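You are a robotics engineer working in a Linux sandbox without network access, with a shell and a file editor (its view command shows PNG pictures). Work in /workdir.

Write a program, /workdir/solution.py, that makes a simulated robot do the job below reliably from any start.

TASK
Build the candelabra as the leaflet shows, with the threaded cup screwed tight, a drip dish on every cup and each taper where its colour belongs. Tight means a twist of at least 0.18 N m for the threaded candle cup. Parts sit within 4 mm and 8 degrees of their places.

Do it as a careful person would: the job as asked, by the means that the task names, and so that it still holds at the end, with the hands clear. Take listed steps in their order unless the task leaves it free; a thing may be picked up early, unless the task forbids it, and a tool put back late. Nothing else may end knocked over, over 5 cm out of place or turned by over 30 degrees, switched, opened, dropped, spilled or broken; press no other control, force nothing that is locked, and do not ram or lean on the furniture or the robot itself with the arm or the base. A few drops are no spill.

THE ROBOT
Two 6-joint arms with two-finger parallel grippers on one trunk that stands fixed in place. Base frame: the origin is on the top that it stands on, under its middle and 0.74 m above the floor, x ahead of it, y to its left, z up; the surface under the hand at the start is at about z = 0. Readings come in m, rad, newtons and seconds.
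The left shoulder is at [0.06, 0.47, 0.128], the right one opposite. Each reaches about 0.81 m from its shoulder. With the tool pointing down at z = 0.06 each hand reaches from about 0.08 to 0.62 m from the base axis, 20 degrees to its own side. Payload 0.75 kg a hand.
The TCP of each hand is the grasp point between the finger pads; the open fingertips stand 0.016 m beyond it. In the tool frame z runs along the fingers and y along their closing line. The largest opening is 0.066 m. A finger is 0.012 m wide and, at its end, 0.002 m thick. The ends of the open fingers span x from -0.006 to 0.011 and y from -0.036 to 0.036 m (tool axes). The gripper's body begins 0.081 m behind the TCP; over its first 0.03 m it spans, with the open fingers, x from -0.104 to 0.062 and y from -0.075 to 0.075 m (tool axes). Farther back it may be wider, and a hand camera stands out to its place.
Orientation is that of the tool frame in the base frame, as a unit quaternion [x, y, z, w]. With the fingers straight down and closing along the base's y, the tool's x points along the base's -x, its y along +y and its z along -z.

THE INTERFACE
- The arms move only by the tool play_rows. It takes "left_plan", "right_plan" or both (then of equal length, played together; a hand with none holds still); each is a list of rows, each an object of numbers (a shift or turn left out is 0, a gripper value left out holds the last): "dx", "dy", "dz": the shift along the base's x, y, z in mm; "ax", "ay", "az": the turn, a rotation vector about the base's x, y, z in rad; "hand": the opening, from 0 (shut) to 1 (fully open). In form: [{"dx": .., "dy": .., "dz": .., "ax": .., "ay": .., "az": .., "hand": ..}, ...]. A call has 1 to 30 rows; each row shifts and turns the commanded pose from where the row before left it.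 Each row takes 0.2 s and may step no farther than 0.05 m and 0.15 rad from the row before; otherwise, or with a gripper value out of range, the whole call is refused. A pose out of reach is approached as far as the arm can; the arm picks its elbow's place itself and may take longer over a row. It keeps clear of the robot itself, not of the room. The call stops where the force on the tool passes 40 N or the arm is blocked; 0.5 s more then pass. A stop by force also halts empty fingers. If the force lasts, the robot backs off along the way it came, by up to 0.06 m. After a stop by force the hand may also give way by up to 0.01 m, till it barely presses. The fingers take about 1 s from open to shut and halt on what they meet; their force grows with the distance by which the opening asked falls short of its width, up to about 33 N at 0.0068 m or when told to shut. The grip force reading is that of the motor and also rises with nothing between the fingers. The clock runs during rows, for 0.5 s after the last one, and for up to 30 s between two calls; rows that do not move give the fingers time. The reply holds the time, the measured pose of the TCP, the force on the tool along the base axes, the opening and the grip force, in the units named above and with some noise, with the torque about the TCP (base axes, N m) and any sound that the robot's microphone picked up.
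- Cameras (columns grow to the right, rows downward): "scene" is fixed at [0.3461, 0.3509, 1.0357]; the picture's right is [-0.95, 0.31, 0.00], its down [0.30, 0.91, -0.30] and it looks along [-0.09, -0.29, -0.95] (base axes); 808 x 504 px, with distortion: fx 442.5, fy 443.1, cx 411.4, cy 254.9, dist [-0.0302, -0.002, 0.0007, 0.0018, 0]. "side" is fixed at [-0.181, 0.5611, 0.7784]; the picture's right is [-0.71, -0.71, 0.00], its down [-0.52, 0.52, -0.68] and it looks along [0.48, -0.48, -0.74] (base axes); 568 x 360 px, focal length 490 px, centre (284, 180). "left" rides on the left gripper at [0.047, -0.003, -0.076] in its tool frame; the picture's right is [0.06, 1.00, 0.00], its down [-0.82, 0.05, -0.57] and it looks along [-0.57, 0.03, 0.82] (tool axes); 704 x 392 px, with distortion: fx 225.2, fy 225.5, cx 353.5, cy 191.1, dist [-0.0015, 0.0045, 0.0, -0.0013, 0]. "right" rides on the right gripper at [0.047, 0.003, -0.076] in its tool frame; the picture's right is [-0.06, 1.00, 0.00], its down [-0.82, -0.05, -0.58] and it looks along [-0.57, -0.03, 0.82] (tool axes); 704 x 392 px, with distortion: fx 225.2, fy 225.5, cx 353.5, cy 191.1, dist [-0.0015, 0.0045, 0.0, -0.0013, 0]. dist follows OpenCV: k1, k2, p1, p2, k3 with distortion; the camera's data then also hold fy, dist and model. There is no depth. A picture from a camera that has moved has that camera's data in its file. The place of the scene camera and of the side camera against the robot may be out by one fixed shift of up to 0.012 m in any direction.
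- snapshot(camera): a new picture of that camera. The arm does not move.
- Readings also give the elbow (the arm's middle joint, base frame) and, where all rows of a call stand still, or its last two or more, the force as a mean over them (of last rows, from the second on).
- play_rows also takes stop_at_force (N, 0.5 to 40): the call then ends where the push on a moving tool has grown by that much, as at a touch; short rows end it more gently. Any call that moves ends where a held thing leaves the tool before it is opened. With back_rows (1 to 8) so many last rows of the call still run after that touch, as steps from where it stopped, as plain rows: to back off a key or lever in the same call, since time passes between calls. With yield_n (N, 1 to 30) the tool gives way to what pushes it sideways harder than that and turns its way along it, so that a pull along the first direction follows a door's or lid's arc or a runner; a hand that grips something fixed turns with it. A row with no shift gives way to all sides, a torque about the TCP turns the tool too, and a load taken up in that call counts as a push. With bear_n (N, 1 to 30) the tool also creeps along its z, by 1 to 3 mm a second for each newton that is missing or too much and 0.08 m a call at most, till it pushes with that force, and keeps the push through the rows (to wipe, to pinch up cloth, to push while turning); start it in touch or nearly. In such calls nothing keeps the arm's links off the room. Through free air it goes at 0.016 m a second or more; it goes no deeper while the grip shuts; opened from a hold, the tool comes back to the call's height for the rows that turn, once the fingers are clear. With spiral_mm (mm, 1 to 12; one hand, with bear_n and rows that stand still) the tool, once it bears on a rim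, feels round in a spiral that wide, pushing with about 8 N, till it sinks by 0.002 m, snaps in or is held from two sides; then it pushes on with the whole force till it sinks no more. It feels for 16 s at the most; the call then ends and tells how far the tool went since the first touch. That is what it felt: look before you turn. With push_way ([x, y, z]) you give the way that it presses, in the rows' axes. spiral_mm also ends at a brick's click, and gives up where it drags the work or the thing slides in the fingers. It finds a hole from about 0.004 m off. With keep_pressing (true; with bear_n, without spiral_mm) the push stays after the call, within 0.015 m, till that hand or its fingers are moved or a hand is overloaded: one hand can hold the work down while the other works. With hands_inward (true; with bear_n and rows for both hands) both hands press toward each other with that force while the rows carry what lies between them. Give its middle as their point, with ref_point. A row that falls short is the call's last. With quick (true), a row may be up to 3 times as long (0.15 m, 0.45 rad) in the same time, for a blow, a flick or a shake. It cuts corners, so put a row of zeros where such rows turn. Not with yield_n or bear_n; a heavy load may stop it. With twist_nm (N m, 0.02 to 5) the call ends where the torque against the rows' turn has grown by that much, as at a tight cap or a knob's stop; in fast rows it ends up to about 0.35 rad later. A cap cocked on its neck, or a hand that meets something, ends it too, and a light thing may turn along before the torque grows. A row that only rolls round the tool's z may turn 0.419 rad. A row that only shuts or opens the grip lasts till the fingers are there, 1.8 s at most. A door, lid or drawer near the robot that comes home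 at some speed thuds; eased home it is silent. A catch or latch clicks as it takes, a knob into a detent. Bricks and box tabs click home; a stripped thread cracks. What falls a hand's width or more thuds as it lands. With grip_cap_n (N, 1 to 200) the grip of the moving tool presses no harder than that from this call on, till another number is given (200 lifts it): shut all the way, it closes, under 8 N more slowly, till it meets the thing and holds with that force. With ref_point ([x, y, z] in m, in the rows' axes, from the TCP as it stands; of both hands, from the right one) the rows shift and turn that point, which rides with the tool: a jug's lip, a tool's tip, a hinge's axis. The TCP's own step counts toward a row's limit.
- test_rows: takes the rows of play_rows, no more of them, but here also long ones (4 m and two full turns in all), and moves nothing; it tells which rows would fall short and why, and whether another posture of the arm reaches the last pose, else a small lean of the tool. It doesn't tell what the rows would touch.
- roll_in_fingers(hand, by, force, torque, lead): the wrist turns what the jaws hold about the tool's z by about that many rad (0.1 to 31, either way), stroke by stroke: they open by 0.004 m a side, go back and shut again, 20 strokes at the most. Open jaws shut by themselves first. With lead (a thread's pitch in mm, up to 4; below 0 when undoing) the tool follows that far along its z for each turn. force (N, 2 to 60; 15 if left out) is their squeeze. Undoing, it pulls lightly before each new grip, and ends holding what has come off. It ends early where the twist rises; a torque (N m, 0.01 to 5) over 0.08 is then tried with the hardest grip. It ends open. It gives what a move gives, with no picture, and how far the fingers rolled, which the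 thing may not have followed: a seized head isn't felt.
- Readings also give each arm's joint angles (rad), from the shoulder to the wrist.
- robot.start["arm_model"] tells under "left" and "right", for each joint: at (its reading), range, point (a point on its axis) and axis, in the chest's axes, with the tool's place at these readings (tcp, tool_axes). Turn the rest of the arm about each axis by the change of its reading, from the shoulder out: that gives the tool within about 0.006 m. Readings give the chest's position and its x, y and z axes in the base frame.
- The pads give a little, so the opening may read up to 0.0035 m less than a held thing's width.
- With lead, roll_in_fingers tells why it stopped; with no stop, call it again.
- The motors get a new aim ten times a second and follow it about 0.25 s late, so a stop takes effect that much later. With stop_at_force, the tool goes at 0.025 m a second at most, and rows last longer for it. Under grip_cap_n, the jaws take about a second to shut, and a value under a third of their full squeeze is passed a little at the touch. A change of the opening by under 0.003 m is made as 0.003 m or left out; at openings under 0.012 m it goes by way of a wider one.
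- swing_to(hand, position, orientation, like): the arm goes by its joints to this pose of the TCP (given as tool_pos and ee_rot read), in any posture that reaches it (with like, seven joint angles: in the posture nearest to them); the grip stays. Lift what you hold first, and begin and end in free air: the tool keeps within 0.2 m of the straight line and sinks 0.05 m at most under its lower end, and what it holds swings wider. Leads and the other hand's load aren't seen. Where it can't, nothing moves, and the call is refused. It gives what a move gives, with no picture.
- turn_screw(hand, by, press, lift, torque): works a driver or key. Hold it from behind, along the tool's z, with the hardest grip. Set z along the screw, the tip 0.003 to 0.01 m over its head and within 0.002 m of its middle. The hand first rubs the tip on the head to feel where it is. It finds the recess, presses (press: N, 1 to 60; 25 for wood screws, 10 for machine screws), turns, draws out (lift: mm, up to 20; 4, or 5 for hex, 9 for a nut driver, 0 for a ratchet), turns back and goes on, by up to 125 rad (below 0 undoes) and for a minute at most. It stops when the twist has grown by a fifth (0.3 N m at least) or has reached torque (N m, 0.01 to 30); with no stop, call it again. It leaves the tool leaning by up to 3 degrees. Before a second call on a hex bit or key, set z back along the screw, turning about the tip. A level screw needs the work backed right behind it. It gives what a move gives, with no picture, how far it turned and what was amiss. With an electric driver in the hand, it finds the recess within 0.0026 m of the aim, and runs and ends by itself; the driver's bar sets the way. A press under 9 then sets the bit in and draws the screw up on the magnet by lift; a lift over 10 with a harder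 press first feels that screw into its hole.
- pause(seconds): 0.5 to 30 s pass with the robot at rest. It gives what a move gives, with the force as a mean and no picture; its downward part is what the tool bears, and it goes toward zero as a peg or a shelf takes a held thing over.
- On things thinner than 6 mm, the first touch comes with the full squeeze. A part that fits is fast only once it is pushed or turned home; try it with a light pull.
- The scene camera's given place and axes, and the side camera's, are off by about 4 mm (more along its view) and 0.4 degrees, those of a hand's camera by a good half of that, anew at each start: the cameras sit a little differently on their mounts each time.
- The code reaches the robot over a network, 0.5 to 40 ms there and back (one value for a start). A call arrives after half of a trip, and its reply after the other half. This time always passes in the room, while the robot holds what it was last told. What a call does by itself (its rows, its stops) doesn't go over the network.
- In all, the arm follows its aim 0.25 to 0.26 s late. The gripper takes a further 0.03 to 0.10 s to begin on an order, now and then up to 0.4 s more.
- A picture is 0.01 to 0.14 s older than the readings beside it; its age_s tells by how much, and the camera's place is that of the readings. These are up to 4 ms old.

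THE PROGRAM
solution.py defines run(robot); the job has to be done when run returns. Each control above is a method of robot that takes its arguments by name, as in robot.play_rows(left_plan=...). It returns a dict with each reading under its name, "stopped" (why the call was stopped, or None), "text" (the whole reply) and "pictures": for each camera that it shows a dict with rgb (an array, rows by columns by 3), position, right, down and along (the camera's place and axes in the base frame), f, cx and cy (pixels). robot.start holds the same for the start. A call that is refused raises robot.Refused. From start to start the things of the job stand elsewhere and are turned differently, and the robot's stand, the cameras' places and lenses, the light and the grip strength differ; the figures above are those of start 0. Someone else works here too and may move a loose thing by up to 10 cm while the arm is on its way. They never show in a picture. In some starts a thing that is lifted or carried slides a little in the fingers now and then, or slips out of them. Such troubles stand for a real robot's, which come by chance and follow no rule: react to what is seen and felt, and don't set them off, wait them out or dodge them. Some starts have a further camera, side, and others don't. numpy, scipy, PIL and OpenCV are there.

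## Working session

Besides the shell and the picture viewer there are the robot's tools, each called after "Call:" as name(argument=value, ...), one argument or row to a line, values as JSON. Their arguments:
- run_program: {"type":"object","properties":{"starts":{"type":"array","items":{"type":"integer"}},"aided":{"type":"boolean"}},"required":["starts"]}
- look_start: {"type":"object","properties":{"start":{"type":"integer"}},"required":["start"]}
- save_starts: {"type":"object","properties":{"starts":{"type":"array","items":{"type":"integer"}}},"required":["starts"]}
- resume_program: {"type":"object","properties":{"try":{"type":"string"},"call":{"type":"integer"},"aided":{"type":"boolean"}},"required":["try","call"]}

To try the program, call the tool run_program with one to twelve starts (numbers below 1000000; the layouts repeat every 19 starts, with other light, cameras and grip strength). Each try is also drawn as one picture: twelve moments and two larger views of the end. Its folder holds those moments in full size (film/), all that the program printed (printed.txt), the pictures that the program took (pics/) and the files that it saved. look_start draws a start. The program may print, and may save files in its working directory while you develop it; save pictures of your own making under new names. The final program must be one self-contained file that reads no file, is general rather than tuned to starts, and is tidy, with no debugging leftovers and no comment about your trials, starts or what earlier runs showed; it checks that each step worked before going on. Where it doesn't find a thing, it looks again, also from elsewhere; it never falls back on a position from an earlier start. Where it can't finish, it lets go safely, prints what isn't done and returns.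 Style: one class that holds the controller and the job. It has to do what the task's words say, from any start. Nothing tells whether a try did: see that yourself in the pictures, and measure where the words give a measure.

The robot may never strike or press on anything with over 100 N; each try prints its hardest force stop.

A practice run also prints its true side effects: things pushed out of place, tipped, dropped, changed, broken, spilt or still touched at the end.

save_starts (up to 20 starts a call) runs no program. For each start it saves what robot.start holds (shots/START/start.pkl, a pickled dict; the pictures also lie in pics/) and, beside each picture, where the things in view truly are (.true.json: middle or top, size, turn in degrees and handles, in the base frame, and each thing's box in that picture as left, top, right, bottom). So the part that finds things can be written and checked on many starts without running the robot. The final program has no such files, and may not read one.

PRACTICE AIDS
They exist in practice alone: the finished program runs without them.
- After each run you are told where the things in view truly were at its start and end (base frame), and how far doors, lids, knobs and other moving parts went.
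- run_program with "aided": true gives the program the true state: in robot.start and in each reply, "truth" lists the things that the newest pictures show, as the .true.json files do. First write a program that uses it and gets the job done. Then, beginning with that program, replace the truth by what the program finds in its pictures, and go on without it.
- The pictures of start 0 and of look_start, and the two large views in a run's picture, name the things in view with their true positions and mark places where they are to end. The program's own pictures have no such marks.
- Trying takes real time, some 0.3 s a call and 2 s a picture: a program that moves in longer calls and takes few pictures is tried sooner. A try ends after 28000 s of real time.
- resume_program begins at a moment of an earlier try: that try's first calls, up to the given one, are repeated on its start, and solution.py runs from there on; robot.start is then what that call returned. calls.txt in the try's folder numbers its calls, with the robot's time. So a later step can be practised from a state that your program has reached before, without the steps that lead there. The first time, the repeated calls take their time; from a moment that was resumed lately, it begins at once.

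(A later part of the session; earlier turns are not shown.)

Call:
run_program(
  starts=[0,1,4,5,6,7,8,9,10,11,12,13],
  aided=true,
)

```text
start 0: the program ran to its end; ended at 1012 s after 655 calls; force stops 0; side effects: none; picture: runs/031_start0/film.png
truly, at the start (base frame, m): candelabra foot middle [0.247, 0.074, 0.085], turned 178.0 degrees; long candelabra arm middle [0.21, 0.311, 0.023], turned 92.0 degrees; china bead middle [0.28, -0.084, 0.012], turned 81.0 degrees; short candelabra arm middle [0.311, 0.356, 0.023], turned 103.0 degrees; china collar middle [0.414, 0.423, 0.005], turned 61.0 degrees; drip dish middle [0.221, -0.255, 0.006], turned -142.0 degrees; blue taper middle [0.412, -0.07, 0.068], turned 1.0 degrees; drip dish middle [0.523, -0.263, 0.006], turned 21.0 degrees; blue taper middle [0.414, -0.226, 0.068], turned 1.0 degrees; drip dish middle [0.318, -0.284, 0.006], turned 135.0 degrees; pink taper middle [0.414, -0.278, 0.068], turned 1.0 degrees; drip dish middle [0.434, 0.024, 0.006], turned 142.0 degrees; pink taper middle [0.413, -0.122, 0.068], turned 1.0 degrees; drip dish middle [0.24, -0.166, 0.006], turned 106.0 degrees; cream taper middle [0.413, -0.174, 0.068], turned 1.0 degrees; threaded candle cup middle [0.404, 0.301, 0.019], turned 146.0 degrees
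truly, at the end (base frame, m): candelabra foot middle [0.249, 0.073, 0.085], turned 174.0 degrees; long candelabra arm middle [0.249, 0.073, 0.111], turned 174.0 degrees; china bead middle [0.249, 0.073, 0.118], turned 106.0 degrees; short candelabra arm middle [0.25, 0.073, 0.153], turned 85.0 degrees; china collar middle [0.249, 0.072, 0.153], turned -24.0 degrees; drip dish middle [0.25, 0.073, 0.183], turned -178.0 degrees; blue taper middle [0.14, 0.084, 0.172], turned 155.0 degrees; drip dish middle [0.242, -0.005, 0.155], turned 164.0 degrees; blue taper middle [0.359, 0.061, 0.172], turned 74.0 degrees; drip dish middle [0.357, 0.061, 0.114], turned 103.0 degrees; pink taper middle [0.257, 0.153, 0.214], turned -14.0 degrees; drip dish middle [0.256, 0.153, 0.155], turned -150.0 degrees; pink taper middle [0.243, -0.007, 0.214], turned 46.0 degrees; drip dish middle [0.139, 0.083, 0.113], turned 61.0 degrees; cream taper middle [0.249, 0.073, 0.242], turned 96.0 degrees; threaded candle cup middle [0.249, 0.073, 0.181], turned -114.0 degrees
Trouble: the cup isn't where it was.
Trouble: the fingers missed the dish.
Trouble: the fingers missed the dish.
The candelabra is built.

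start 1: the program ran to its end; ended at 1020 s after 671 calls; force stops 0; side effects: none; picture: runs/031_start1/film.png
truly, at the start (base frame, m): candelabra foot middle [0.329, 0.085, 0.085], turned 166.0 degrees; long candelabra arm middle [0.148, 0.156, 0.023], turned -70.0 degrees; china bead middle [0.384, 0.24, 0.012], turned 70.0 degrees; short candelabra arm middle [0.285, 0.288, 0.023], turned -103.0 degrees; china collar middle [0.481, 0.3, 0.005], turned 172.0 degrees; drip dish middle [0.21, -0.204, 0.006], turned 17.0 degrees; blue taper middle [0.42, -0.071, 0.068], turned 0.0 degrees; drip dish middle [0.512, -0.146, 0.006], turned 61.0 degrees; blue taper middle [0.42, -0.227, 0.068], turned 0.0 degrees; drip dish middle [0.185, -0.343, 0.006], turned 174.0 degrees; pink taper middle [0.42, -0.279, 0.068], turned 0.0 degrees; drip dish middle [0.468, 0.029, 0.006], turned -63.0 degrees; pink taper middle [0.42, -0.123, 0.068], turned 0.0 degrees; drip dish middle [0.283, -0.095, 0.006], turned 112.0 degrees; cream taper middle [0.42, -0.175, 0.068], turned 0.0 degrees; threaded candle cup middle [0.47, 0.141, 0.019], turned 139.0 degrees
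truly, at the end (base frame, m): candelabra foot middle [0.328, 0.086, 0.085], turned 167.0 degrees; long candelabra arm middle [0.328, 0.086, 0.111], turned -102.0 degrees; china bead middle [0.328, 0.086, 0.118], turned 77.0 degrees; short candelabra arm middle [0.329, 0.086, 0.153], turned 167.0 degrees; china collar middle [0.328, 0.086, 0.153], turned 127.0 degrees; drip dish middle [0.251, 0.104, 0.155], turned 23.0 degrees; blue taper middle [0.352, 0.193, 0.172], turned -162.0 degrees; drip dish middle [0.407, 0.067, 0.155], turned 48.0 degrees; blue taper middle [0.305, -0.022, 0.172], turned 47.0 degrees; drip dish middle [0.329, 0.086, 0.183], turned 88.0 degrees; pink taper middle [0.407, 0.068, 0.214], turned -14.0 degrees; drip dish middle [0.352, 0.193, 0.114], turned -26.0 degrees; pink taper middle [0.25, 0.104, 0.214], turned 7.0 degrees; drip dish middle [0.305, -0.022, 0.113], turned 69.0 degrees; cream taper middle [0.329, 0.086, 0.242], turned 76.0 degrees; threaded candle cup middle [0.328, 0.086, 0.181], turned 58.0 degrees
Trouble: the cup slipped out of the fingers.
Trouble: something is in the left hand's way.
The candelabra is built.

start 4: the program ran to its end; ended at 1486 s after 1084 calls; force stops 0; side effects: candelabra taper is still touched; picture: runs/031_start4/film.png
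truly, at the start (base frame, m): candelabra foot middle [0.31, 0.072, 0.085], turned -87.0 degrees; long candelabra arm middle [0.122, 0.243, 0.023], turned 165.0 degrees; china bead middle [0.463, 0.358, 0.012], turned -12.0 degrees; short candelabra arm middle [0.299, 0.264, 0.023], turned -94.0 degrees; china collar middle [0.474, 0.179, 0.005], turned -142.0 degrees; drip dish middle [0.296, -0.057, 0.006], turned -166.0 degrees; blue taper middle [0.455, -0.047, 0.068], turned 11.0 degrees; drip dish middle [0.154, 0.137, 0.006], turned 90.0 degrees; blue taper middle [0.486, -0.2, 0.068], turned 11.0 degrees; drip dish middle [0.117, 0.044, 0.006], turned 44.0 degrees; pink taper middle [0.496, -0.251, 0.068], turned 11.0 degrees; drip dish middle [0.24, -0.268, 0.006], turned -113.0 degrees; pink taper middle [0.465, -0.098, 0.068], turned 11.0 degrees; drip dish middle [0.325, -0.313, 0.006], turned 27.0 degrees; cream taper middle [0.476, -0.149, 0.068], turned 11.0 degrees; threaded candle cup middle [0.395, 0.295, 0.019], turned 0.0 degrees
truly, at the end (base frame, m): candelabra foot middle [0.31, 0.072, 0.085], turned -87.0 degrees; long candelabra arm middle [0.31, 0.072, 0.111], turned -85.0 degrees; china bead middle [0.31, 0.073, 0.118], turned -47.0 degrees; short candelabra arm middle [0.31, 0.072, 0.153], turned -176.0 degrees; china collar middle [0.31, 0.072, 0.153], turned 131.0 degrees; drip dish middle [0.311, 0.073, 0.183], turned 179.0 degrees; blue taper middle [0.455, -0.047, 0.068], turned 12.0 degrees; drip dish middle [0.301, 0.181, 0.114], turned 115.0 degrees; blue taper middle [0.486, -0.2, 0.068], turned 12.0 degrees; drip dish middle [0.231, 0.067, 0.155], turned -2.0 degrees; pink taper middle [0.389, 0.069, 0.229], turned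 6.0 degrees; drip dish middle [0.39, 0.077, 0.155], turned -138.0 degrees; pink taper middle [0.465, -0.098, 0.068], turned 12.0 degrees; drip dish middle [0.32, -0.037, 0.114], turned 101.0 degrees; cream taper middle [0.31, 0.073, 0.242], turned 76.0 degrees; threaded candle cup middle [0.31, 0.072, 0.181], turned -45.0 degrees
Trouble: the left arm has no free way.
Trouble: the left arm has no free way.
Trouble: the left arm has no free way.
Trouble: the left arm has no free way.
Trouble: the left arm has no free way.
Trouble: the taper can't be lined up.
Trouble: the taper doesn't go into its place.
Trouble: the taper can't be lined up.
n run
    else: b=Dev(TAP);MAIN(b)
                     ~~~~^^^
  File "solution.py", line 1872, in MAIN
    def MAIN(b): guard(b);b.build()
                          ~~~~~~~^^
  File "solution.py", line 1810, in build
    self.work()
    ~~~~~~~~~^^
  File "solution.py", line 1776, in work
    self.tried(self.advance)
    ~~~~~~~~~~^^^^^^^^^^^^^^
  File "solution.py", line 1869, in tried
    if s.ntrouble>=8 or TAP.n>1100 and not s.done: raise SystemError('too much trouble')
                                                   ^^^^^^^^^^^^^^^^^^^^^^^^^^^^^^^^^^^^^
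SystemError: too much trouble

start 5: the program ran to its end; ended at 403 s after 247 calls; force stops 0; side effects: none; picture: runs/031_start5/film.png
truly, at the start (base frame, m): candelabra foot middle [0.312, 0.121, 0.085], turned 85.0 degrees; long candelabra arm middle [0.386, 0.312, 0.023], turned -137.0 degrees; china bead middle [0.266, -0.072, 0.012], turned -129.0 degrees; short candelabra arm middle [0.105, 0.162, 0.023], turned -72.0 degrees; china collar middle [0.477, 0.035, 0.005], turned -153.0 degrees; drip dish middle [0.032, -0.132, 0.006], turned -20.0 degrees; blue taper middle [0.441, -0.047, 0.068], turned -6.0 degrees; drip dish middle [0.188, -0.125, 0.006], turned 172.0 degrees; blue taper middle [0.425, -0.202, 0.068], turned -6.0 degrees; drip dish middle [0.166, -0.298, 0.006], turned -159.0 degrees; pink taper middle [0.42, -0.254, 0.068], turned -6.0 degrees; drip dish middle [0.419, -0.427, 0.006], turned 169.0 degrees; pink taper middle [0.436, -0.098, 0.068], turned -6.0 degrees; drip dish middle [0.256, -0.205, 0.006], turned -72.0 degrees; cream taper middle [0.43, -0.15, 0.068], turned -6.0 degrees; threaded candle cup middle [0.431, 0.13, 0.019], turned -123.0 degrees
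truly, at the end (base frame, m): candelabra foot middle [0.312, 0.121, 0.085], turned 85.0 degrees; long candelabra arm middle [0.313, 0.12, 0.111], turned 85.0 degrees; china bead middle [0.312, 0.121, 0.118], turned 176.0 degrees; short candelabra arm middle [0.312, 0.121, 0.153], turned -6.0 degrees; china collar middle [0.312, 0.121, 0.153], turned -140.0 degrees; drip dish middle [0.032, -0.132, 0.006], turned -20.0 degrees; blue taper middle [0.441, -0.047, 0.068], turned -6.0 degrees; drip dish middle [0.188, -0.125, 0.006], turned 172.0 degrees; blue taper middle [0.425, -0.202, 0.068], turned -6.0 degrees; drip dish middle [0.166, -0.298, 0.006], turned -159.0 degrees; pink taper middle [0.42, -0.254, 0.068], turned -6.0 degrees; drip dish middle [0.419, -0.427, 0.006], turned 169.0 degrees; pink taper middle [0.436, -0.098, 0.068], turned -6.0 degrees; drip dish middle [0.256, -0.205, 0.006], turned -72.0 degrees; cream taper middle [0.43, -0.15, 0.068], turned -6.0 degrees; threaded candle cup middle [0.448, 0.221, 0.018], turned -11.0 degrees
Trouble: the long arm isn't where it was.
Trouble: the fingers missed the cup.
Trouble: the fingers missed the cup.
Trouble: the cup has moved.
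Trouble: the fingers missed the cup.
Trouble: the fingers missed the cup.
Trouble: the fingers missed the cup.
Trouble: the cup isn't where it was.
n run
    else: b=Dev(TAP);MAIN(b)
                     ~~~~^^^
  File "solution.py", line 1872, in MAIN
    def MAIN(b): guard(b);b.build()
                          ~~~~~~~^^
  File "solution.py", line 1810, in build
    self.work()
    ~~~~~~~~~^^
  File "solution.py", line 1776, in work
    self.tried(self.advance)
    ~~~~~~~~~~^^^^^^^^^^^^^^
  File "solution.py", line 1869, in tried
    if s.ntrouble>=8 or TAP.n>1100 and not s.done: raise SystemError('too much trouble')
                                                   ^^^^^^^^^^^^^^^^^^^^^^^^^^^^^^^^^^^^^
SystemError: too much trouble

start 6: the program ran to its end; ended at 557 s after 322 calls; force stops 0; side effects: candelabra cup is still touched; picture: runs/031_start6/film.png
truly, at the start (base frame, m): candelabra foot middle [0.314, -0.048, 0.085], turned 111.0 degrees; long candelabra arm middle [0.157, 0.255, 0.023], turned 60.0 degrees; china bead middle [0.457, 0.31, 0.012], turned 95.0 degrees; short candelabra arm middle [0.307, 0.213, 0.023], turned -104.0 degrees; china collar middle [0.441, 0.143, 0.005], turned 114.0 degrees; drip dish middle [0.312, -0.315, 0.006], turned -106.0 degrees; blue taper middle [0.448, -0.176, 0.068], turned 3.0 degrees; drip dish middle [0.162, -0.063, 0.006], turned 113.0 degrees; blue taper middle [0.456, -0.332, 0.068], turned 3.0 degrees; drip dish middle [0.424, -0.468, 0.006], turned 160.0 degrees; pink taper middle [0.458, -0.384, 0.068], turned 3.0 degrees; drip dish middle [0.227, -0.249, 0.006], turned -62.0 degrees; pink taper middle [0.45, -0.228, 0.068], turned 3.0 degrees; drip dish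 middle [0.475, -0.102, 0.006], turned -177.0 degrees; cream taper middle [0.453, -0.28, 0.068], turned 3.0 degrees; threaded candle cup middle [0.396, 0.227, 0.019], turned 99.0 degrees
truly, at the end (base frame, m): candelabra foot middle [0.315, -0.047, 0.085], turned 112.0 degrees; long candelabra arm middle [0.315, -0.047, 0.111], turned 112.0 degrees; china bead middle [0.314, -0.046, 0.118], turned -13.0 degrees; short candelabra arm middle [0.314, -0.047, 0.153], turned -158.0 degrees; china collar middle [0.314, -0.046, 0.153], turned 96.0 degrees; drip dish middle [0.312, -0.315, 0.006], turned -106.0 degrees; blue taper middle [0.448, -0.176, 0.068], turned 3.0 degrees; drip dish middle [0.162, -0.063, 0.006], turned 113.0 degrees; blue taper middle [0.456, -0.332, 0.068], turned 3.0 degrees; drip dish middle [0.424, -0.468, 0.006], turned 160.0 degrees; pink taper middle [0.458, -0.384, 0.068], turned 3.0 degrees; drip dish middle [0.227, -0.249, 0.006], turned -62.0 degrees; pink taper middle [0.45, -0.228, 0.068], turned 3.0 degrees; drip dish middle [0.475, -0.102, 0.006], turned -177.0 degrees; cream taper middle [0.453, -0.28, 0.068], turned 3.0 degrees; threaded candle cup middle [0.161, 0.08, 0.082], turned 67.0 degrees
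Trouble: the cup isn't where it was.
Trouble: the cup isn't where it was.
Trouble: the cup isn't where it was.
Trouble: the cup isn't where it was.
Trouble: the right arm has no free way.
Trouble: the fingers missed the cup.
Trouble: the right arm has no free way.
Trouble: the right arm has no free way.
n run
    else: b=Dev(TAP);MAIN(b)
                     ~~~~^^^
  File "solution.py", line 1872, in MAIN
    def MAIN(b): guard(b);b.build()
                          ~~~~~~~^^
  File "solution.py", line 1810, in build
    self.work()
    ~~~~~~~~~^^
  File "solution.py", line 1776, in work
    self.tried(self.advance)
    ~~~~~~~~~~^^^^^^^^^^^^^^
  File "solution.py", line 1869, in tried
    if s.ntrouble>=8 or TAP.n>1100 and not s.done: raise SystemError('too much trouble')
                                                   ^^^^^^^^^^^^^^^^^^^^^^^^^^^^^^^^^^^^^
SystemError: too much trouble

start 7: the program ran to its end; ended at 175 s after 103 calls; force stops 5, the hardest at 57 N; side effects: candelabra long is still touched; picture: runs/031_start7/film.png
truly, at the start (base frame, m): candelabra foot middle [0.229, 0.065, 0.085], turned 91.0 degrees; long candelabra arm middle [0.013, 0.217, 0.023], turned -65.0 degrees; china bead middle [0.086, -0.015, 0.012], turned 13.0 degrees; short candelabra arm middle [0.15, 0.278, 0.023], turned -109.0 degrees; china collar middle [0.337, 0.184, 0.005], turned -133.0 degrees; drip dish middle [0.133, -0.116, 0.006], turned -58.0 degrees; blue taper middle [0.383, -0.025, 0.068], turned 18.0 degrees; drip dish middle [0.174, -0.215, 0.006], turned 128.0 degrees; blue taper middle [0.43, -0.174, 0.068], turned 18.0 degrees; drip dish middle [0.236, -0.062, 0.006], turned 152.0 degrees; pink taper middle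 [0.446, -0.223, 0.068], turned 18.0 degrees; drip dish middle [0.313, -0.345, 0.006], turned -179.0 degrees; pink taper middle [0.399, -0.075, 0.068], turned 18.0 degrees; drip dish middle [0.374, 0.091, 0.006], turned -139.0 degrees; cream taper middle [0.414, -0.124, 0.068], turned 18.0 degrees; threaded candle cup middle [0.419, 0.47, 0.019], turned 153.0 degrees
truly, at the end (base frame, m): candelabra foot middle [0.229, 0.065, 0.085], turned 91.0 degrees; long candelabra arm middle [0.01, 0.205, 0.023], turned -66.0 degrees; china bead middle [0.086, -0.015, 0.012], turned 13.0 degrees; short candelabra arm middle [0.15, 0.278, 0.023], turned -109.0 degrees; china collar middle [0.337, 0.184, 0.005], turned -133.0 degrees; drip dish middle [0.133, -0.116, 0.006], turned -58.0 degrees; blue taper middle [0.383, -0.025, 0.068], turned 18.0 degrees; drip dish middle [0.174, -0.215, 0.006], turned 128.0 degrees; blue taper middle [0.43, -0.174, 0.068], turned 18.0 degrees; drip dish middle [0.236, -0.062, 0.006], turned 152.0 degrees; pink taper middle [0.446, -0.223, 0.068], turned 18.0 degrees; drip dish middle [0.313, -0.345, 0.006], turned -179.0 degrees; pink taper middle [0.399, -0.075, 0.068], turned 18.0 degrees; drip dish middle [0.374, 0.091, 0.006], turned -139.0 degrees; cream taper middle [0.414, -0.124, 0.068], turned 18.0 degrees; threaded candle cup middle [0.419, 0.47, 0.019], turned 153.0 degrees
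Trouble: the left arm was stopped on its way.
Trouble: the left arm was stopped on its way.
Trouble: something is in the left hand's way.
Trouble: the left arm was stopped on its way.
Trouble: something is in the left hand's way.
Trouble: the left arm was stopped on its way.
Trouble: something is in the left hand's way.
Trouble: the left arm was stopped on its way.
n run
    else: b=Dev(TAP);MAIN(b)
                     ~~~~^^^
  File "solution.py", line 1872, in MAIN
    def MAIN(b): guard(b);b.build()
                          ~~~~~~~^^
  File "solution.py", line 1810, in build
    self.work()
    ~~~~~~~~~^^
  File "solution.py", line 1776, in work
    self.tried(self.advance)
    ~~~~~~~~~~^^^^^^^^^^^^^^
  File "solution.py", line 1869, in tried
    if s.ntrouble>=8 or TAP.n>1100 and not s.done: raise SystemError('too much trouble')
                                                   ^^^^^^^^^^^^^^^^^^^^^^^^^^^^^^^^^^^^^
SystemError: too much trouble

start 8: the program ran to its end; ended at 1089 s after 711 calls; force stops 0; side effects: none; picture: runs/031_start8/film.png
truly, at the start (base frame, m): candelabra foot middle [0.174, 0.049, 0.085], turned -42.0 degrees; long candelabra arm middle [0.26, 0.363, 0.023], turned -93.0 degrees; china bead middle [0.11, 0.196, 0.012], turned 170.0 degrees; short candelabra arm middle [0.421, 0.324, 0.023], turned -99.0 degrees; china collar middle [0.339, 0.196, 0.005], turned -172.0 degrees; drip dish middle [0.561, -0.083, 0.006], turned 45.0 degrees; blue taper middle [0.425, -0.059, 0.068], turned -1.0 degrees; drip dish middle [0.22, -0.276, 0.006], turned -127.0 degrees; blue taper middle [0.421, -0.215, 0.068], turned -1.0 degrees; drip dish middle [0.279, -0.369, 0.006], turned -48.0 degrees; pink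 taper middle [0.42, -0.267, 0.068], turned -1.0 degrees; drip dish middle [0.32, -0.039, 0.006], turned -102.0 degrees; pink taper middle [0.424, -0.111, 0.068], turned -1.0 degrees; drip dish middle [0.384, 0.055, 0.006], turned -11.0 degrees; cream taper middle [0.423, -0.163, 0.068], turned -1.0 degrees; threaded candle cup middle [0.496, 0.246, 0.019], turned -8.0 degrees
truly, at the end (base frame, m): candelabra foot middle [0.173, 0.049, 0.085], turned -42.0 degrees; long candelabra arm middle [0.174, 0.049, 0.111], turned 138.0 degrees; china bead middle [0.174, 0.05, 0.118], turned -142.0 degrees; short candelabra arm middle [0.173, 0.049, 0.153], turned -132.0 degrees; china collar middle [0.173, 0.05, 0.153], turned 166.0 degrees; drip dish middle [0.255, -0.025, 0.114], turned 99.0 degrees; blue taper middle [0.091, 0.122, 0.172], turned -63.0 degrees; drip dish middle [0.12, -0.009, 0.155], turned -149.0 degrees; blue taper middle [0.255, -0.025, 0.172], turned 26.0 degrees; drip dish middle [0.173, 0.05, 0.183], turned -93.0 degrees; pink taper middle [0.227, 0.109, 0.214], turned 26.0 degrees; drip dish middle [0.227, 0.108, 0.155], turned -51.0 degrees; pink taper middle [0.12, -0.01, 0.214], turned 75.0 degrees; drip dish middle [0.092, 0.122, 0.114], turned -74.0 degrees; cream taper middle [0.173, 0.049, 0.242], turned -174.0 degrees; threaded candle cup middle [0.173, 0.049, 0.181], turned 13.0 degrees
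Trouble: the right arm was stopped on its way.
Trouble: the right arm was stopped on its way.
Trouble: the right arm was stopped on its way.
Trouble: the right arm was stopped on its way.
Trouble: the right arm was stopped on its way.
Trouble: the right arm was stopped on its way.
Trouble: something is in the left hand's way.
The candelabra is built.

start 9: the program ran to its end; ended at 979 s after 646 calls; force stops 0; side effects: none; picture: runs/031_start9/film.png
truly, at the start (base frame, m): candelabra foot middle [0.312, -0.057, 0.085], turned 85.0 degrees; long candelabra arm middle [0.125, 0.24, 0.023], turned -105.0 degrees; china bead middle [0.443, 0.061, 0.012], turned -31.0 degrees; short candelabra arm middle [0.419, 0.267, 0.023], turned -26.0 degrees; china collar middle [0.165, -0.083, 0.005], turned -9.0 degrees; drip dish middle [0.28, -0.31, 0.006], turned -173.0 degrees; blue taper middle [0.45, -0.187, 0.068], turned -2.0 degrees; drip dish middle [0.159, -0.216, 0.006], turned 90.0 degrees; blue taper middle [0.444, -0.343, 0.068], turned -2.0 degrees; drip dish middle [0.345, -0.219, 0.006], turned -126.0 degrees; pink taper middle [0.442, -0.395, 0.068], turned -2.0 degrees; drip dish middle [0.258, -0.432, 0.006], turned -172.0 degrees; pink taper middle [0.448, -0.239, 0.068], turned -2.0 degrees; drip dish middle [0.448, -0.046, 0.006], turned 82.0 degrees; cream taper middle [0.446, -0.291, 0.068], turned -2.0 degrees; threaded candle cup middle [0.116, 0.022, 0.019], turned -66.0 degrees
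truly, at the end (base frame, m): candelabra foot middle [0.312, -0.054, 0.085], turned 83.0 degrees; long candelabra arm middle [0.311, -0.054, 0.111], turned -97.0 degrees; china bead middle [0.312, -0.054, 0.118], turned -40.0 degrees; short candelabra arm middle [0.311, -0.054, 0.153], turned -7.0 degrees; china collar middle [0.312, -0.054, 0.153], turned -65.0 degrees; drip dish middle [0.233, -0.045, 0.155], turned -128.0 degrees; blue taper middle [0.325, 0.055, 0.172], turned 91.0 degrees; drip dish middle [0.391, -0.065, 0.155], turned -3.0 degrees; blue taper middle [0.299, -0.164, 0.172], turned 21.0 degrees; drip dish middle [0.299, -0.164, 0.113], turned -154.0 degrees; pink taper middle [0.232, -0.045, 0.214], turned 30.0 degrees; drip dish middle [0.312, -0.055, 0.183], turned -8.0 degrees; pink taper middle [0.391, -0.064, 0.214], turned 31.0 degrees; drip dish middle [0.323, 0.055, 0.114], turned 105.0 degrees; cream taper middle [0.312, -0.055, 0.242], turned -9.0 degrees; threaded candle cup middle [0.312, -0.054, 0.181], turned -42.0 degrees
Trouble: the short arm isn't where it was.
Trouble: something is in the right hand's way.
The candelabra is built.

start 10: the program ran to its end; ended at 1058 s after 691 calls; force stops 0; side effects: none; picture: runs/031_start10/film.png
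truly, at the start (base frame, m): candelabra foot middle [0.282, -0.007, 0.085], turned -20.0 degrees; long candelabra arm middle [0.369, 0.199, 0.023], turned -11.0 degrees; china bead middle [0.407, 0.449, 0.012], turned 153.0 degrees; short candelabra arm middle [0.119, 0.177, 0.023], turned 107.0 degrees; china collar middle [0.273, 0.34, 0.005], turned 166.0 degrees; drip dish middle [0.53, -0.045, 0.006], turned 118.0 degrees; blue taper middle [0.42, -0.069, 0.068], turned -2.0 degrees; drip dish middle [0.112, -0.007, 0.006], turned -27.0 degrees; blue taper middle [0.414, -0.225, 0.068], turned -2.0 degrees; drip dish middle [0.132, -0.099, 0.006], turned 119.0 degrees; pink taper middle [0.413, -0.277, 0.068], turned -2.0 degrees; drip dish middle [0.439, 0.058, 0.006], turned 36.0 degrees; pink taper middle [0.418, -0.121, 0.068], turned -2.0 degrees; drip dish middle [0.485, -0.381, 0.006], turned -173.0 degrees; cream taper middle [0.416, -0.173, 0.068], turned -2.0 degrees; threaded candle cup middle [0.424, 0.34, 0.019], turned 112.0 degrees
truly, at the end (base frame, m): candelabra foot middle [0.282, -0.007, 0.085], turned -20.0 degrees; long candelabra arm middle [0.282, -0.007, 0.111], turned -110.0 degrees; china bead middle [0.282, -0.006, 0.118], turned 101.0 degrees; short candelabra arm middle [0.282, -0.007, 0.153], turned 160.0 degrees; china collar middle [0.282, -0.006, 0.153], turned 65.0 degrees; drip dish middle [0.208, 0.02, 0.155], turned 79.0 degrees; blue taper middle [0.245, -0.111, 0.172], turned -32.0 degrees; drip dish middle [0.282, -0.008, 0.183], turned -58.0 degrees; blue taper middle [0.32, 0.096, 0.172], turned 27.0 degrees; drip dish middle [0.357, -0.034, 0.155], turned 109.0 degrees; pink taper middle [0.207, 0.02, 0.214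], turned 69.0 degrees; drip dish middle [0.32, 0.097, 0.113], turned 25.0 degrees; pink taper middle [0.358, -0.034, 0.214], turned -21.0 degrees; drip dish middle [0.245, -0.11, 0.114], turned -100.0 degrees; cream taper middle [0.282, -0.008, 0.242], turned 27.0 degrees; threaded candle cup middle [0.282, -0.007, 0.181], turned -30.0 degrees
Trouble: something is in the right hand's way.
Trouble: the long arm is out of sight.
Trouble: the right arm has no free way.
Trouble: the right arm has no free way.
Trouble: the right arm has no free way.
Trouble: the right arm has no free way.
The candelabra is built.

start 11: the program ran to its end; ended at 1228 s after 692 calls; force stops 0; side effects: none; picture: runs/031_start11/film.png
truly, at the start (base frame, m): candelabra foot middle [0.255, 0.134, 0.085], turned -179.0 degrees; long candelabra arm middle [0.394, 0.378, 0.023], turned 58.0 degrees; china bead middle [0.391, 0.139, 0.012], turned -43.0 degrees; short candelabra arm middle [0.207, 0.347, 0.023], turned -114.0 degrees; china collar middle [0.115, 0.012, 0.005], turned 0.0 degrees; drip dish middle [0.186, -0.198, 0.006], turned 101.0 degrees; blue taper middle [0.367, -0.013, 0.068], turned -1.0 degrees; drip dish middle [0.272, -0.048, 0.006], turned -174.0 degrees; blue taper middle [0.363, -0.168, 0.068], turned -1.0 degrees; drip dish middle [0.159, -0.112, 0.006], turned 4.0 degrees; pink taper middle [0.361, -0.22, 0.068], turned -1.0 degrees; drip dish middle [0.536, 0.082, 0.006], turned 106.0 degrees; pink taper middle [0.365, -0.064, 0.068], turned -1.0 degrees; drip dish middle [0.495, -0.085, 0.006], turned -164.0 degrees; cream taper middle [0.364, -0.116, 0.068], turned -1.0 degrees; threaded candle cup middle [0.042,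 0.174, 0.019], turned -154.0 degrees
truly, at the end (base frame, m): candelabra foot middle [0.253, 0.136, 0.085], turned 177.0 degrees; long candelabra arm middle [0.253, 0.136, 0.111], turned -2.0 degrees; china bead middle [0.254, 0.137, 0.118], turned -34.0 degrees; short candelabra arm middle [0.253, 0.136, 0.153], turned 87.0 degrees; china collar middle [0.253, 0.136, 0.153], turned 97.0 degrees; drip dish middle [0.253, 0.136, 0.183], turned 49.0 degrees; blue taper middle [0.144, 0.14, 0.172], turned -95.0 degrees; drip dish middle [0.256, 0.216, 0.155], turned -135.0 degrees; blue taper middle [0.364, 0.133, 0.172], turned -53.0 degrees; drip dish middle [0.143, 0.139, 0.114], turned 33.0 degrees; pink taper middle [0.249, 0.056, 0.214], turned 1.0 degrees; drip dish middle [0.363, 0.132, 0.114], turned 105.0 degrees; pink taper middle [0.257, 0.216, 0.214], turned -66.0 degrees; drip dish middle [0.249, 0.055, 0.155], turned -84.0 degrees; cream taper middle [0.364, -0.117, 0.068], turned -1.0 degrees; threaded candle cup middle [0.253, 0.136, 0.181], turned -179.0 degrees
Trouble: the fingers missed the cup.
Trouble: the cup isn't where it was.
Trouble: the cup is out of sight.
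Trouble: the fingers missed the dish.
Trouble: no taper can be brought to its place.
Trouble: no taper can be brought to its place.
Trouble: the taper isn't where it was.
Trouble: no taper can be brought to its place.
n run
    else: b=Dev(TAP);MAIN(b)
                     ~~~~^^^
  File "solution.py", line 1872, in MAIN
    def MAIN(b): guard(b);b.build()
                          ~~~~~~~^^
  File "solution.py", line 1810, in build
    self.work()
    ~~~~~~~~~^^
  File "solution.py", line 1776, in work
    self.tried(self.advance)
    ~~~~~~~~~~^^^^^^^^^^^^^^
  File "solution.py", line 1869, in tried
    if s.ntrouble>=8 or TAP.n>1100 and not s.done: raise SystemError('too much trouble')
                                                   ^^^^^^^^^^^^^^^^^^^^^^^^^^^^^^^^^^^^^
SystemError: too much trouble

start 12: the program ran to its end; ended at 900 s after 612 calls; force stops 0; side effects: none; picture: runs/031_start12/film.png
truly, at the start (base frame, m): candelabra foot middle [0.366, 0.061, 0.085], turned 13.0 degrees; long candelabra arm middle [0.249, 0.325, 0.023], turned -92.0 degrees; china bead middle [0.416, 0.382, 0.012], turned 119.0 degrees; short candelabra arm middle [0.327, 0.294, 0.023], turned -90.0 degrees; china collar middle [0.449, 0.21, 0.005], turned -178.0 degrees; drip dish middle [0.093, 0.011, 0.006], turned 78.0 degrees; blue taper middle [0.42, -0.071, 0.068], turned 0.0 degrees; drip dish middle [0.521, -0.065, 0.006], turned 108.0 degrees; blue taper middle [0.42, -0.227, 0.068], turned 0.0 degrees; drip dish middle [0.224, -0.161, 0.006], turned 119.0 degrees; pink taper middle [0.42, -0.279, 0.068], turned 0.0 degrees; drip dish middle [0.276, -0.259, 0.006], turned -84.0 degrees; pink taper middle [0.42, -0.123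, 0.068], turned 0.0 degrees; drip dish middle [0.633, -0.189, 0.006], turned 132.0 degrees; cream taper middle [0.42, -0.175, 0.068], turned 0.0 degrees; threaded candle cup middle [0.097, 0.232, 0.019], turned 130.0 degrees
truly, at the end (base frame, m): candelabra foot middle [0.369, 0.061, 0.085], turned 10.0 degrees; long candelabra arm middle [0.369, 0.061, 0.111], turned -171.0 degrees; china bead middle [0.37, 0.061, 0.118], turned 60.0 degrees; short candelabra arm middle [0.37, 0.061, 0.153], turned -80.0 degrees; china collar middle [0.369, 0.061, 0.153], turned -143.0 degrees; drip dish middle [0.478, 0.078, 0.113], turned 179.0 degrees; blue taper middle [0.42, -0.071, 0.068], turned 0.0 degrees; drip dish middle [0.37, 0.06, 0.183], turned 77.0 degrees; blue taper middle [0.478, 0.079, 0.172], turned 68.0 degrees; drip dish middle [0.355, 0.139, 0.155], turned 158.0 degrees; pink taper middle [0.355, 0.14, 0.214], turned -30.0 degrees; drip dish middle [0.384, -0.018, 0.155], turned -134.0 degrees; pink taper middle [0.384, -0.018, 0.214], turned -30.0 degrees; drip dish middle [0.262, 0.043, 0.114], turned -164.0 degrees; cream taper middle [0.37, 0.061, 0.242], turned 60.0 degrees; threaded candle cup middle [0.369, 0.061, 0.181], turned 119.0 degrees
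Trouble: the collar slipped out of the fingers.
Trouble: the fingers missed the dish.
Trouble: the fingers missed the dish.
Trouble: something is in the left hand's way.
Trouble: something is in the right hand's way.
Trouble: the right arm has no free way.
Trouble: the right arm has no free way.
Trouble: the right arm has no free way.
n run
    else: b=Dev(TAP);MAIN(b)
                     ~~~~^^^
  File "solution.py", line 1872, in MAIN
    def MAIN(b): guard(b);b.build()
                          ~~~~~~~^^
  File "solution.py", line 1810, in build
    self.work()
    ~~~~~~~~~^^
  File "solution.py", line 1776, in work
    self.tried(self.advance)
    ~~~~~~~~~~^^^^^^^^^^^^^^
  File "solution.py", line 1869, in tried
    if s.ntrouble>=8 or TAP.n>1100 and not s.done: raise SystemError('too much trouble')
                                                   ^^^^^^^^^^^^^^^^^^^^^^^^^^^^^^^^^^^^^
SystemError: too much trouble

start 13: the program ran to its end; ended at 679 s after 403 calls; force stops 0; side effects: none; picture: runs/031_start13/film.png
truly, at the start (base frame, m): candelabra foot middle [0.322, 0.117, 0.085], turned -80.0 degrees; long candelabra arm middle [0.248, 0.443, 0.023], turned 86.0 degrees; china bead middle [0.435, 0.112, 0.012], turned -2.0 degrees; short candelabra arm middle [0.315, 0.335, 0.023], turned -90.0 degrees; china collar middle [0.18, 0.27, 0.005], turned -71.0 degrees; drip dish middle [0.159, 0.104, 0.006], turned -14.0 degrees; blue taper middle [0.346, -0.027, 0.068], turned 20.0 degrees; drip dish middle [0.172, -0.147, 0.006], turned -154.0 degrees; blue taper middle [0.399, -0.174, 0.068], turned 20.0 degrees; drip dish middle [0.542, -0.223, 0.006], turned -59.0 degrees; pink taper middle [0.417, -0.223,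 0.068], turned 20.0 degrees; drip dish middle [0.544, -0.084, 0.006], turned 61.0 degrees; pink taper middle [0.364, -0.076, 0.068], turned 20.0 degrees; drip dish middle [0.176, -0.296, 0.006], turned -17.0 degrees; cream taper middle [0.381, -0.125, 0.068], turned 20.0 degrees; threaded candle cup middle [0.405, 0.411, 0.019], turned 157.0 degrees
truly, at the end (base frame, m): candelabra foot middle [0.322, 0.116, 0.085], turned -80.0 degrees; long candelabra arm middle [0.322, 0.116, 0.111], turned -170.0 degrees; china bead middle [0.322, 0.116, 0.118], turned -31.0 degrees; short candelabra arm middle [0.322, 0.116, 0.153], turned -79.0 degrees; china collar middle [0.321, 0.116, 0.153], turned 10.0 degrees; drip dish middle [0.159, 0.104, 0.006], turned -14.0 degrees; blue taper middle [0.346, -0.027, 0.068], turned 20.0 degrees; drip dish middle [0.43, 0.136, 0.113], turned -103.0 degrees; blue taper middle [0.399, -0.174, 0.068], turned 20.0 degrees; drip dish middle [0.542, -0.223, 0.006], turned -59.0 degrees; pink taper middle [0.417, -0.223, 0.068], turned 20.0 degrees; drip dish middle [0.213, 0.096, 0.114], turned 144.0 degrees; pink taper middle [0.364, -0.076, 0.068], turned 20.0 degrees; drip dish middle [0.176, -0.296, 0.006], turned -17.0 degrees; cream taper middle [0.381, -0.125, 0.068], turned 20.0 degrees; threaded candle cup middle [0.322, 0.116, 0.181], turned -66.0 degrees
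Trouble: something is in the right hand's way.
Trouble: the fingers missed the dish.
Trouble: the left arm has no free way.
Trouble: the left arm has no free way.
Trouble: the left arm has no free way.
Trouble: the left arm has no free way.
Trouble: the left arm has no free way.
Trouble: the left arm has no free way.
n run
    else: b=Dev(TAP);MAIN(b)
                     ~~~~^^^
  File "solution.py", line 1872, in MAIN
    def MAIN(b): guard(b);b.build()
                          ~~~~~~~^^
  File "solution.py", line 1810, in build
    self.work()
    ~~~~~~~~~^^
  File "solution.py", line 1776, in work
    self.tried(self.advance)
    ~~~~~~~~~~^^^^^^^^^^^^^^
  File "solution.py", line 1869, in tried
    if s.ntrouble>=8 or TAP.n>1100 and not s.done: raise SystemError('too much trouble')
                                                   ^^^^^^^^^^^^^^^^^^^^^^^^^^^^^^^^^^^^^
SystemError: too much trouble
```

```bash
cd /workdir && ls && wc -l src/*.py && cat build.sh S.sh L.sh && cat src/dev.py && cat m29.py
```

```text
L.sh
P.sh
S.sh
a1.py
a10.py
a11.py
a12.py
a13.py
a14.py
a15.py
a16.py
a17.py
a18.py
a19.py
a2.py
a20.py
a21.py
a22.py
a23.py
a24.py
a25.py
a26.py
a27.py
a28.py
a29.py
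a3.py
a30.py
a31.py
a4.py
a40.py
a41.py
a42.py
a43.py
a44.py
a45.py
a46.py
a47.py
a48.py
a49.py
a5.py
a50.py
a51.py
a52.py
a53.py
a54.py
a55.py
a56.py
a57.py
a6.py
a7.py
a8.py
a9.py
all.py
armres.npy
ba.pkl
ba.py
ba0.pkl
base.py
build.sh
col.pkl
dims.json
dims0.json
dv.py
e1.py
e2.py
e3.py
e4.py
e6.py
e7.py
e8.py
e_1.py
e_2.py
e_3.py
e_4.py
e_5.py
ed.py
fing.py
k0.py
kin.py
leaf.pkl
lg.py
m1.py
m2.py
m20.py
m21.py
m22.py
m23.py
m24.py
m25.py
m26.py
m27.py
m28.py
m29.py
m3.py
m4.py
models.py
mont.py
pics
plot.py
runs
selfd.pkl
sh1.py
shots
solution.py
src
src_030
src_031
src_ctx3
src_ctx4
src_ctx5
start0
t1.py
tap.npy
truth.py
v
vis.py
z1.py
z2.py
    46 src/dev.py
   175 src/p1.py
   269 src/p2.py
   175 src/p3.py
   297 src/p4.py
   332 src/p5.py
   570 src/p6.py
  1864 total
#!/bin/bash
cd /workdir; if [ "$1" = final ]; then cat src/p?.py > solution.py; else cat src/p?.py src/dev.py $1 > solution.py; fi; python -c "import ast;ast.parse(open('solution.py').read())"
#!/bin/bash
# S.sh RUN : compact summary
python - "$@" <<'P'
import sys,glob,re
for run in sys.argv[1:]:
  for d in sorted(glob.glob('/workdir/runs/%s*'%run)):
    out=[];n=0
    for l in open(d+'/log.txt'):
        w=l.split()
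        if len(w)<3: continue
        if w[2]=='leg': out.append('%s:%s/%s%s'%(w[0],w[3][:3],w[-4][0],w[-1].split('.')[0])+('x'+w[-3] if w[-3]!='1' else ''))
        elif w[2]=='lowered': out[-1]+='.'
        elif w[2]=='stroke': out[-1]+='s'
        elif w[2]=='TROUBLE': out.append('!!%s[%s]'%(w[0],' '.join(w[3:]).replace('the ','')[:26]))
        elif w[2]=='accept' and 'twist' not in l and 'torque' not in l: out.append('<%s stop>'%w[0])
        elif w[2]=='real': out.append(' '.join(w[1:]))
    print(d[14:],' '.join(out))
P
#!/bin/bash
# L.sh RUN lo hi [all|look] : log lines between call numbers
awk -v lo=$2 -v hi=$3 -v all=$4 '{n=($1=="look")?$2:$1; if(n+0>=lo && n+0<=hi && ($1=="look" || $2 ~ /^[0-9]+s$/) && (all=="all" || (all=="look" && $3!="trim" && $3!="line") || ($1!="look" && $3!="trim" && $3!="line" && $3!="CHK"))) print}' /workdir/runs/$1*/log.txt | sed 's/  */ /g' | cut -c1-170


# ---- development tail
import pickle, time, traceback, os
def fmt(v):
    if isinstance(v,np.ndarray) and v.shape==(6,): return '[%.1f %.1f %.1f | %.1f %.1f %.1f]'%(*(v[:3]*1000),*np.degrees(v[3:]))
    if isinstance(v,np.ndarray): return str(np.round(v,3).tolist())
    return '%.2f'%v if isinstance(v,float) else str(v)
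LOG=open('log.txt','w');RESUME=None
class Tap:
    def __init__(s,robot): s.r=robot;s.start=robot.start;s.n=0;s.t=0;s.Refused=robot.Refused;s.calls=[];s.last=None
    def __getattr__(s,name):
        def call(**kw):
            s.n+=1;r=getattr(s.r,name)(**kw);s.t=r.get('time_s',s.t);s.last=r
            s.calls.append((s.n,name,kw,{k:v for k,v in r.items() if k!='pictures'}))
            return r
        return call
def say(*v):
    LOG.write('%d %.0fs '%(TAP.n,TAP.t)+' '.join(map(fmt,v))+'\n');LOG.flush()
class Dev(CandelabraBuilder):
    def note(s,*v): s.flush();say(*v)
    def dump(s): return {k:x for k,x in s.__dict__.items() if k not in('robot','pending')}
    def view_of(s,camera):
        s.flush();v=super().view_of(camera);pic=dict(TAP.last['pictures'][camera.kind]);pic['rgb']=cv2.imencode('.png',pic['rgb'])[1]
        pickle.dump((s.dump(),camera,pic,TAP.last.get('truth')),open('look%03d.pkl'%TAP.n,'wb'));s.pending=(TAP.n,v,TAP.last.get('truth'));return v
    def flush(s):
        if not getattr(s,'pending',None): return
        n,v,T=s.pending;s.pending=None
        LOG.write('   look %d %s: '%(n,v.camera.kind)+' '.join('%s%s%.0f'%(t.kind[:3],'+' if v.fits[id(t)].good else '!',v.fits[id(t)].agreement*100) for t in s.things if v.fits.get(id(t)))+(' MISSING '+','.join(t.kind for t in s.missing()) if s.missing() else '')+'\n')
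    def play(s,*a,**k): s.flush();return super().play(*a,**k)
    def advance(s):
        pickle.dump(s.dump(),open('chk%03d.pkl'%TAP.n,'wb'));say('CHK');return super().advance()
def run(robot):
    global TAP
    TAP=Tap(robot);t0=time.time();c0=time.process_time()
    try:
        if RESUME:
            b=Dev.__new__(Dev);d=pickle.load(open(RESUME[0],'rb'));b.__dict__.update(d[0] if isinstance(d,tuple) else d);b.robot=TAP;TAP.n=RESUME[1];b.survey=lambda:None
            del b.survey;AGAIN(b)
        else: b=Dev(TAP);MAIN(b)
        b.flush()
    except Exception: say(traceback.format_exc());print(traceback.format_exc()[-600:])
    pickle.dump(TAP.calls,open('calls.pkl','wb'));pickle.dump(b.dump(),open('end.pkl','wb'))
    say('real %.0f cpu %.0f'%(time.time()-t0,time.process_time()-c0))
def MAIN(b): b.build()
def AGAIN(b): b.work()
def guard(b):
    t=b.__class__.tried
    def tried(s,a):
        ok=t(s,a);s.ntrouble=getattr(s,'ntrouble',0)+(not ok)
        if s.ntrouble>=8 or TAP.n>1100 and not s.done: raise SystemError('too much trouble')
        return ok
    b.__class__.tried=tried
def MAIN(b): guard(b);b.build()
```

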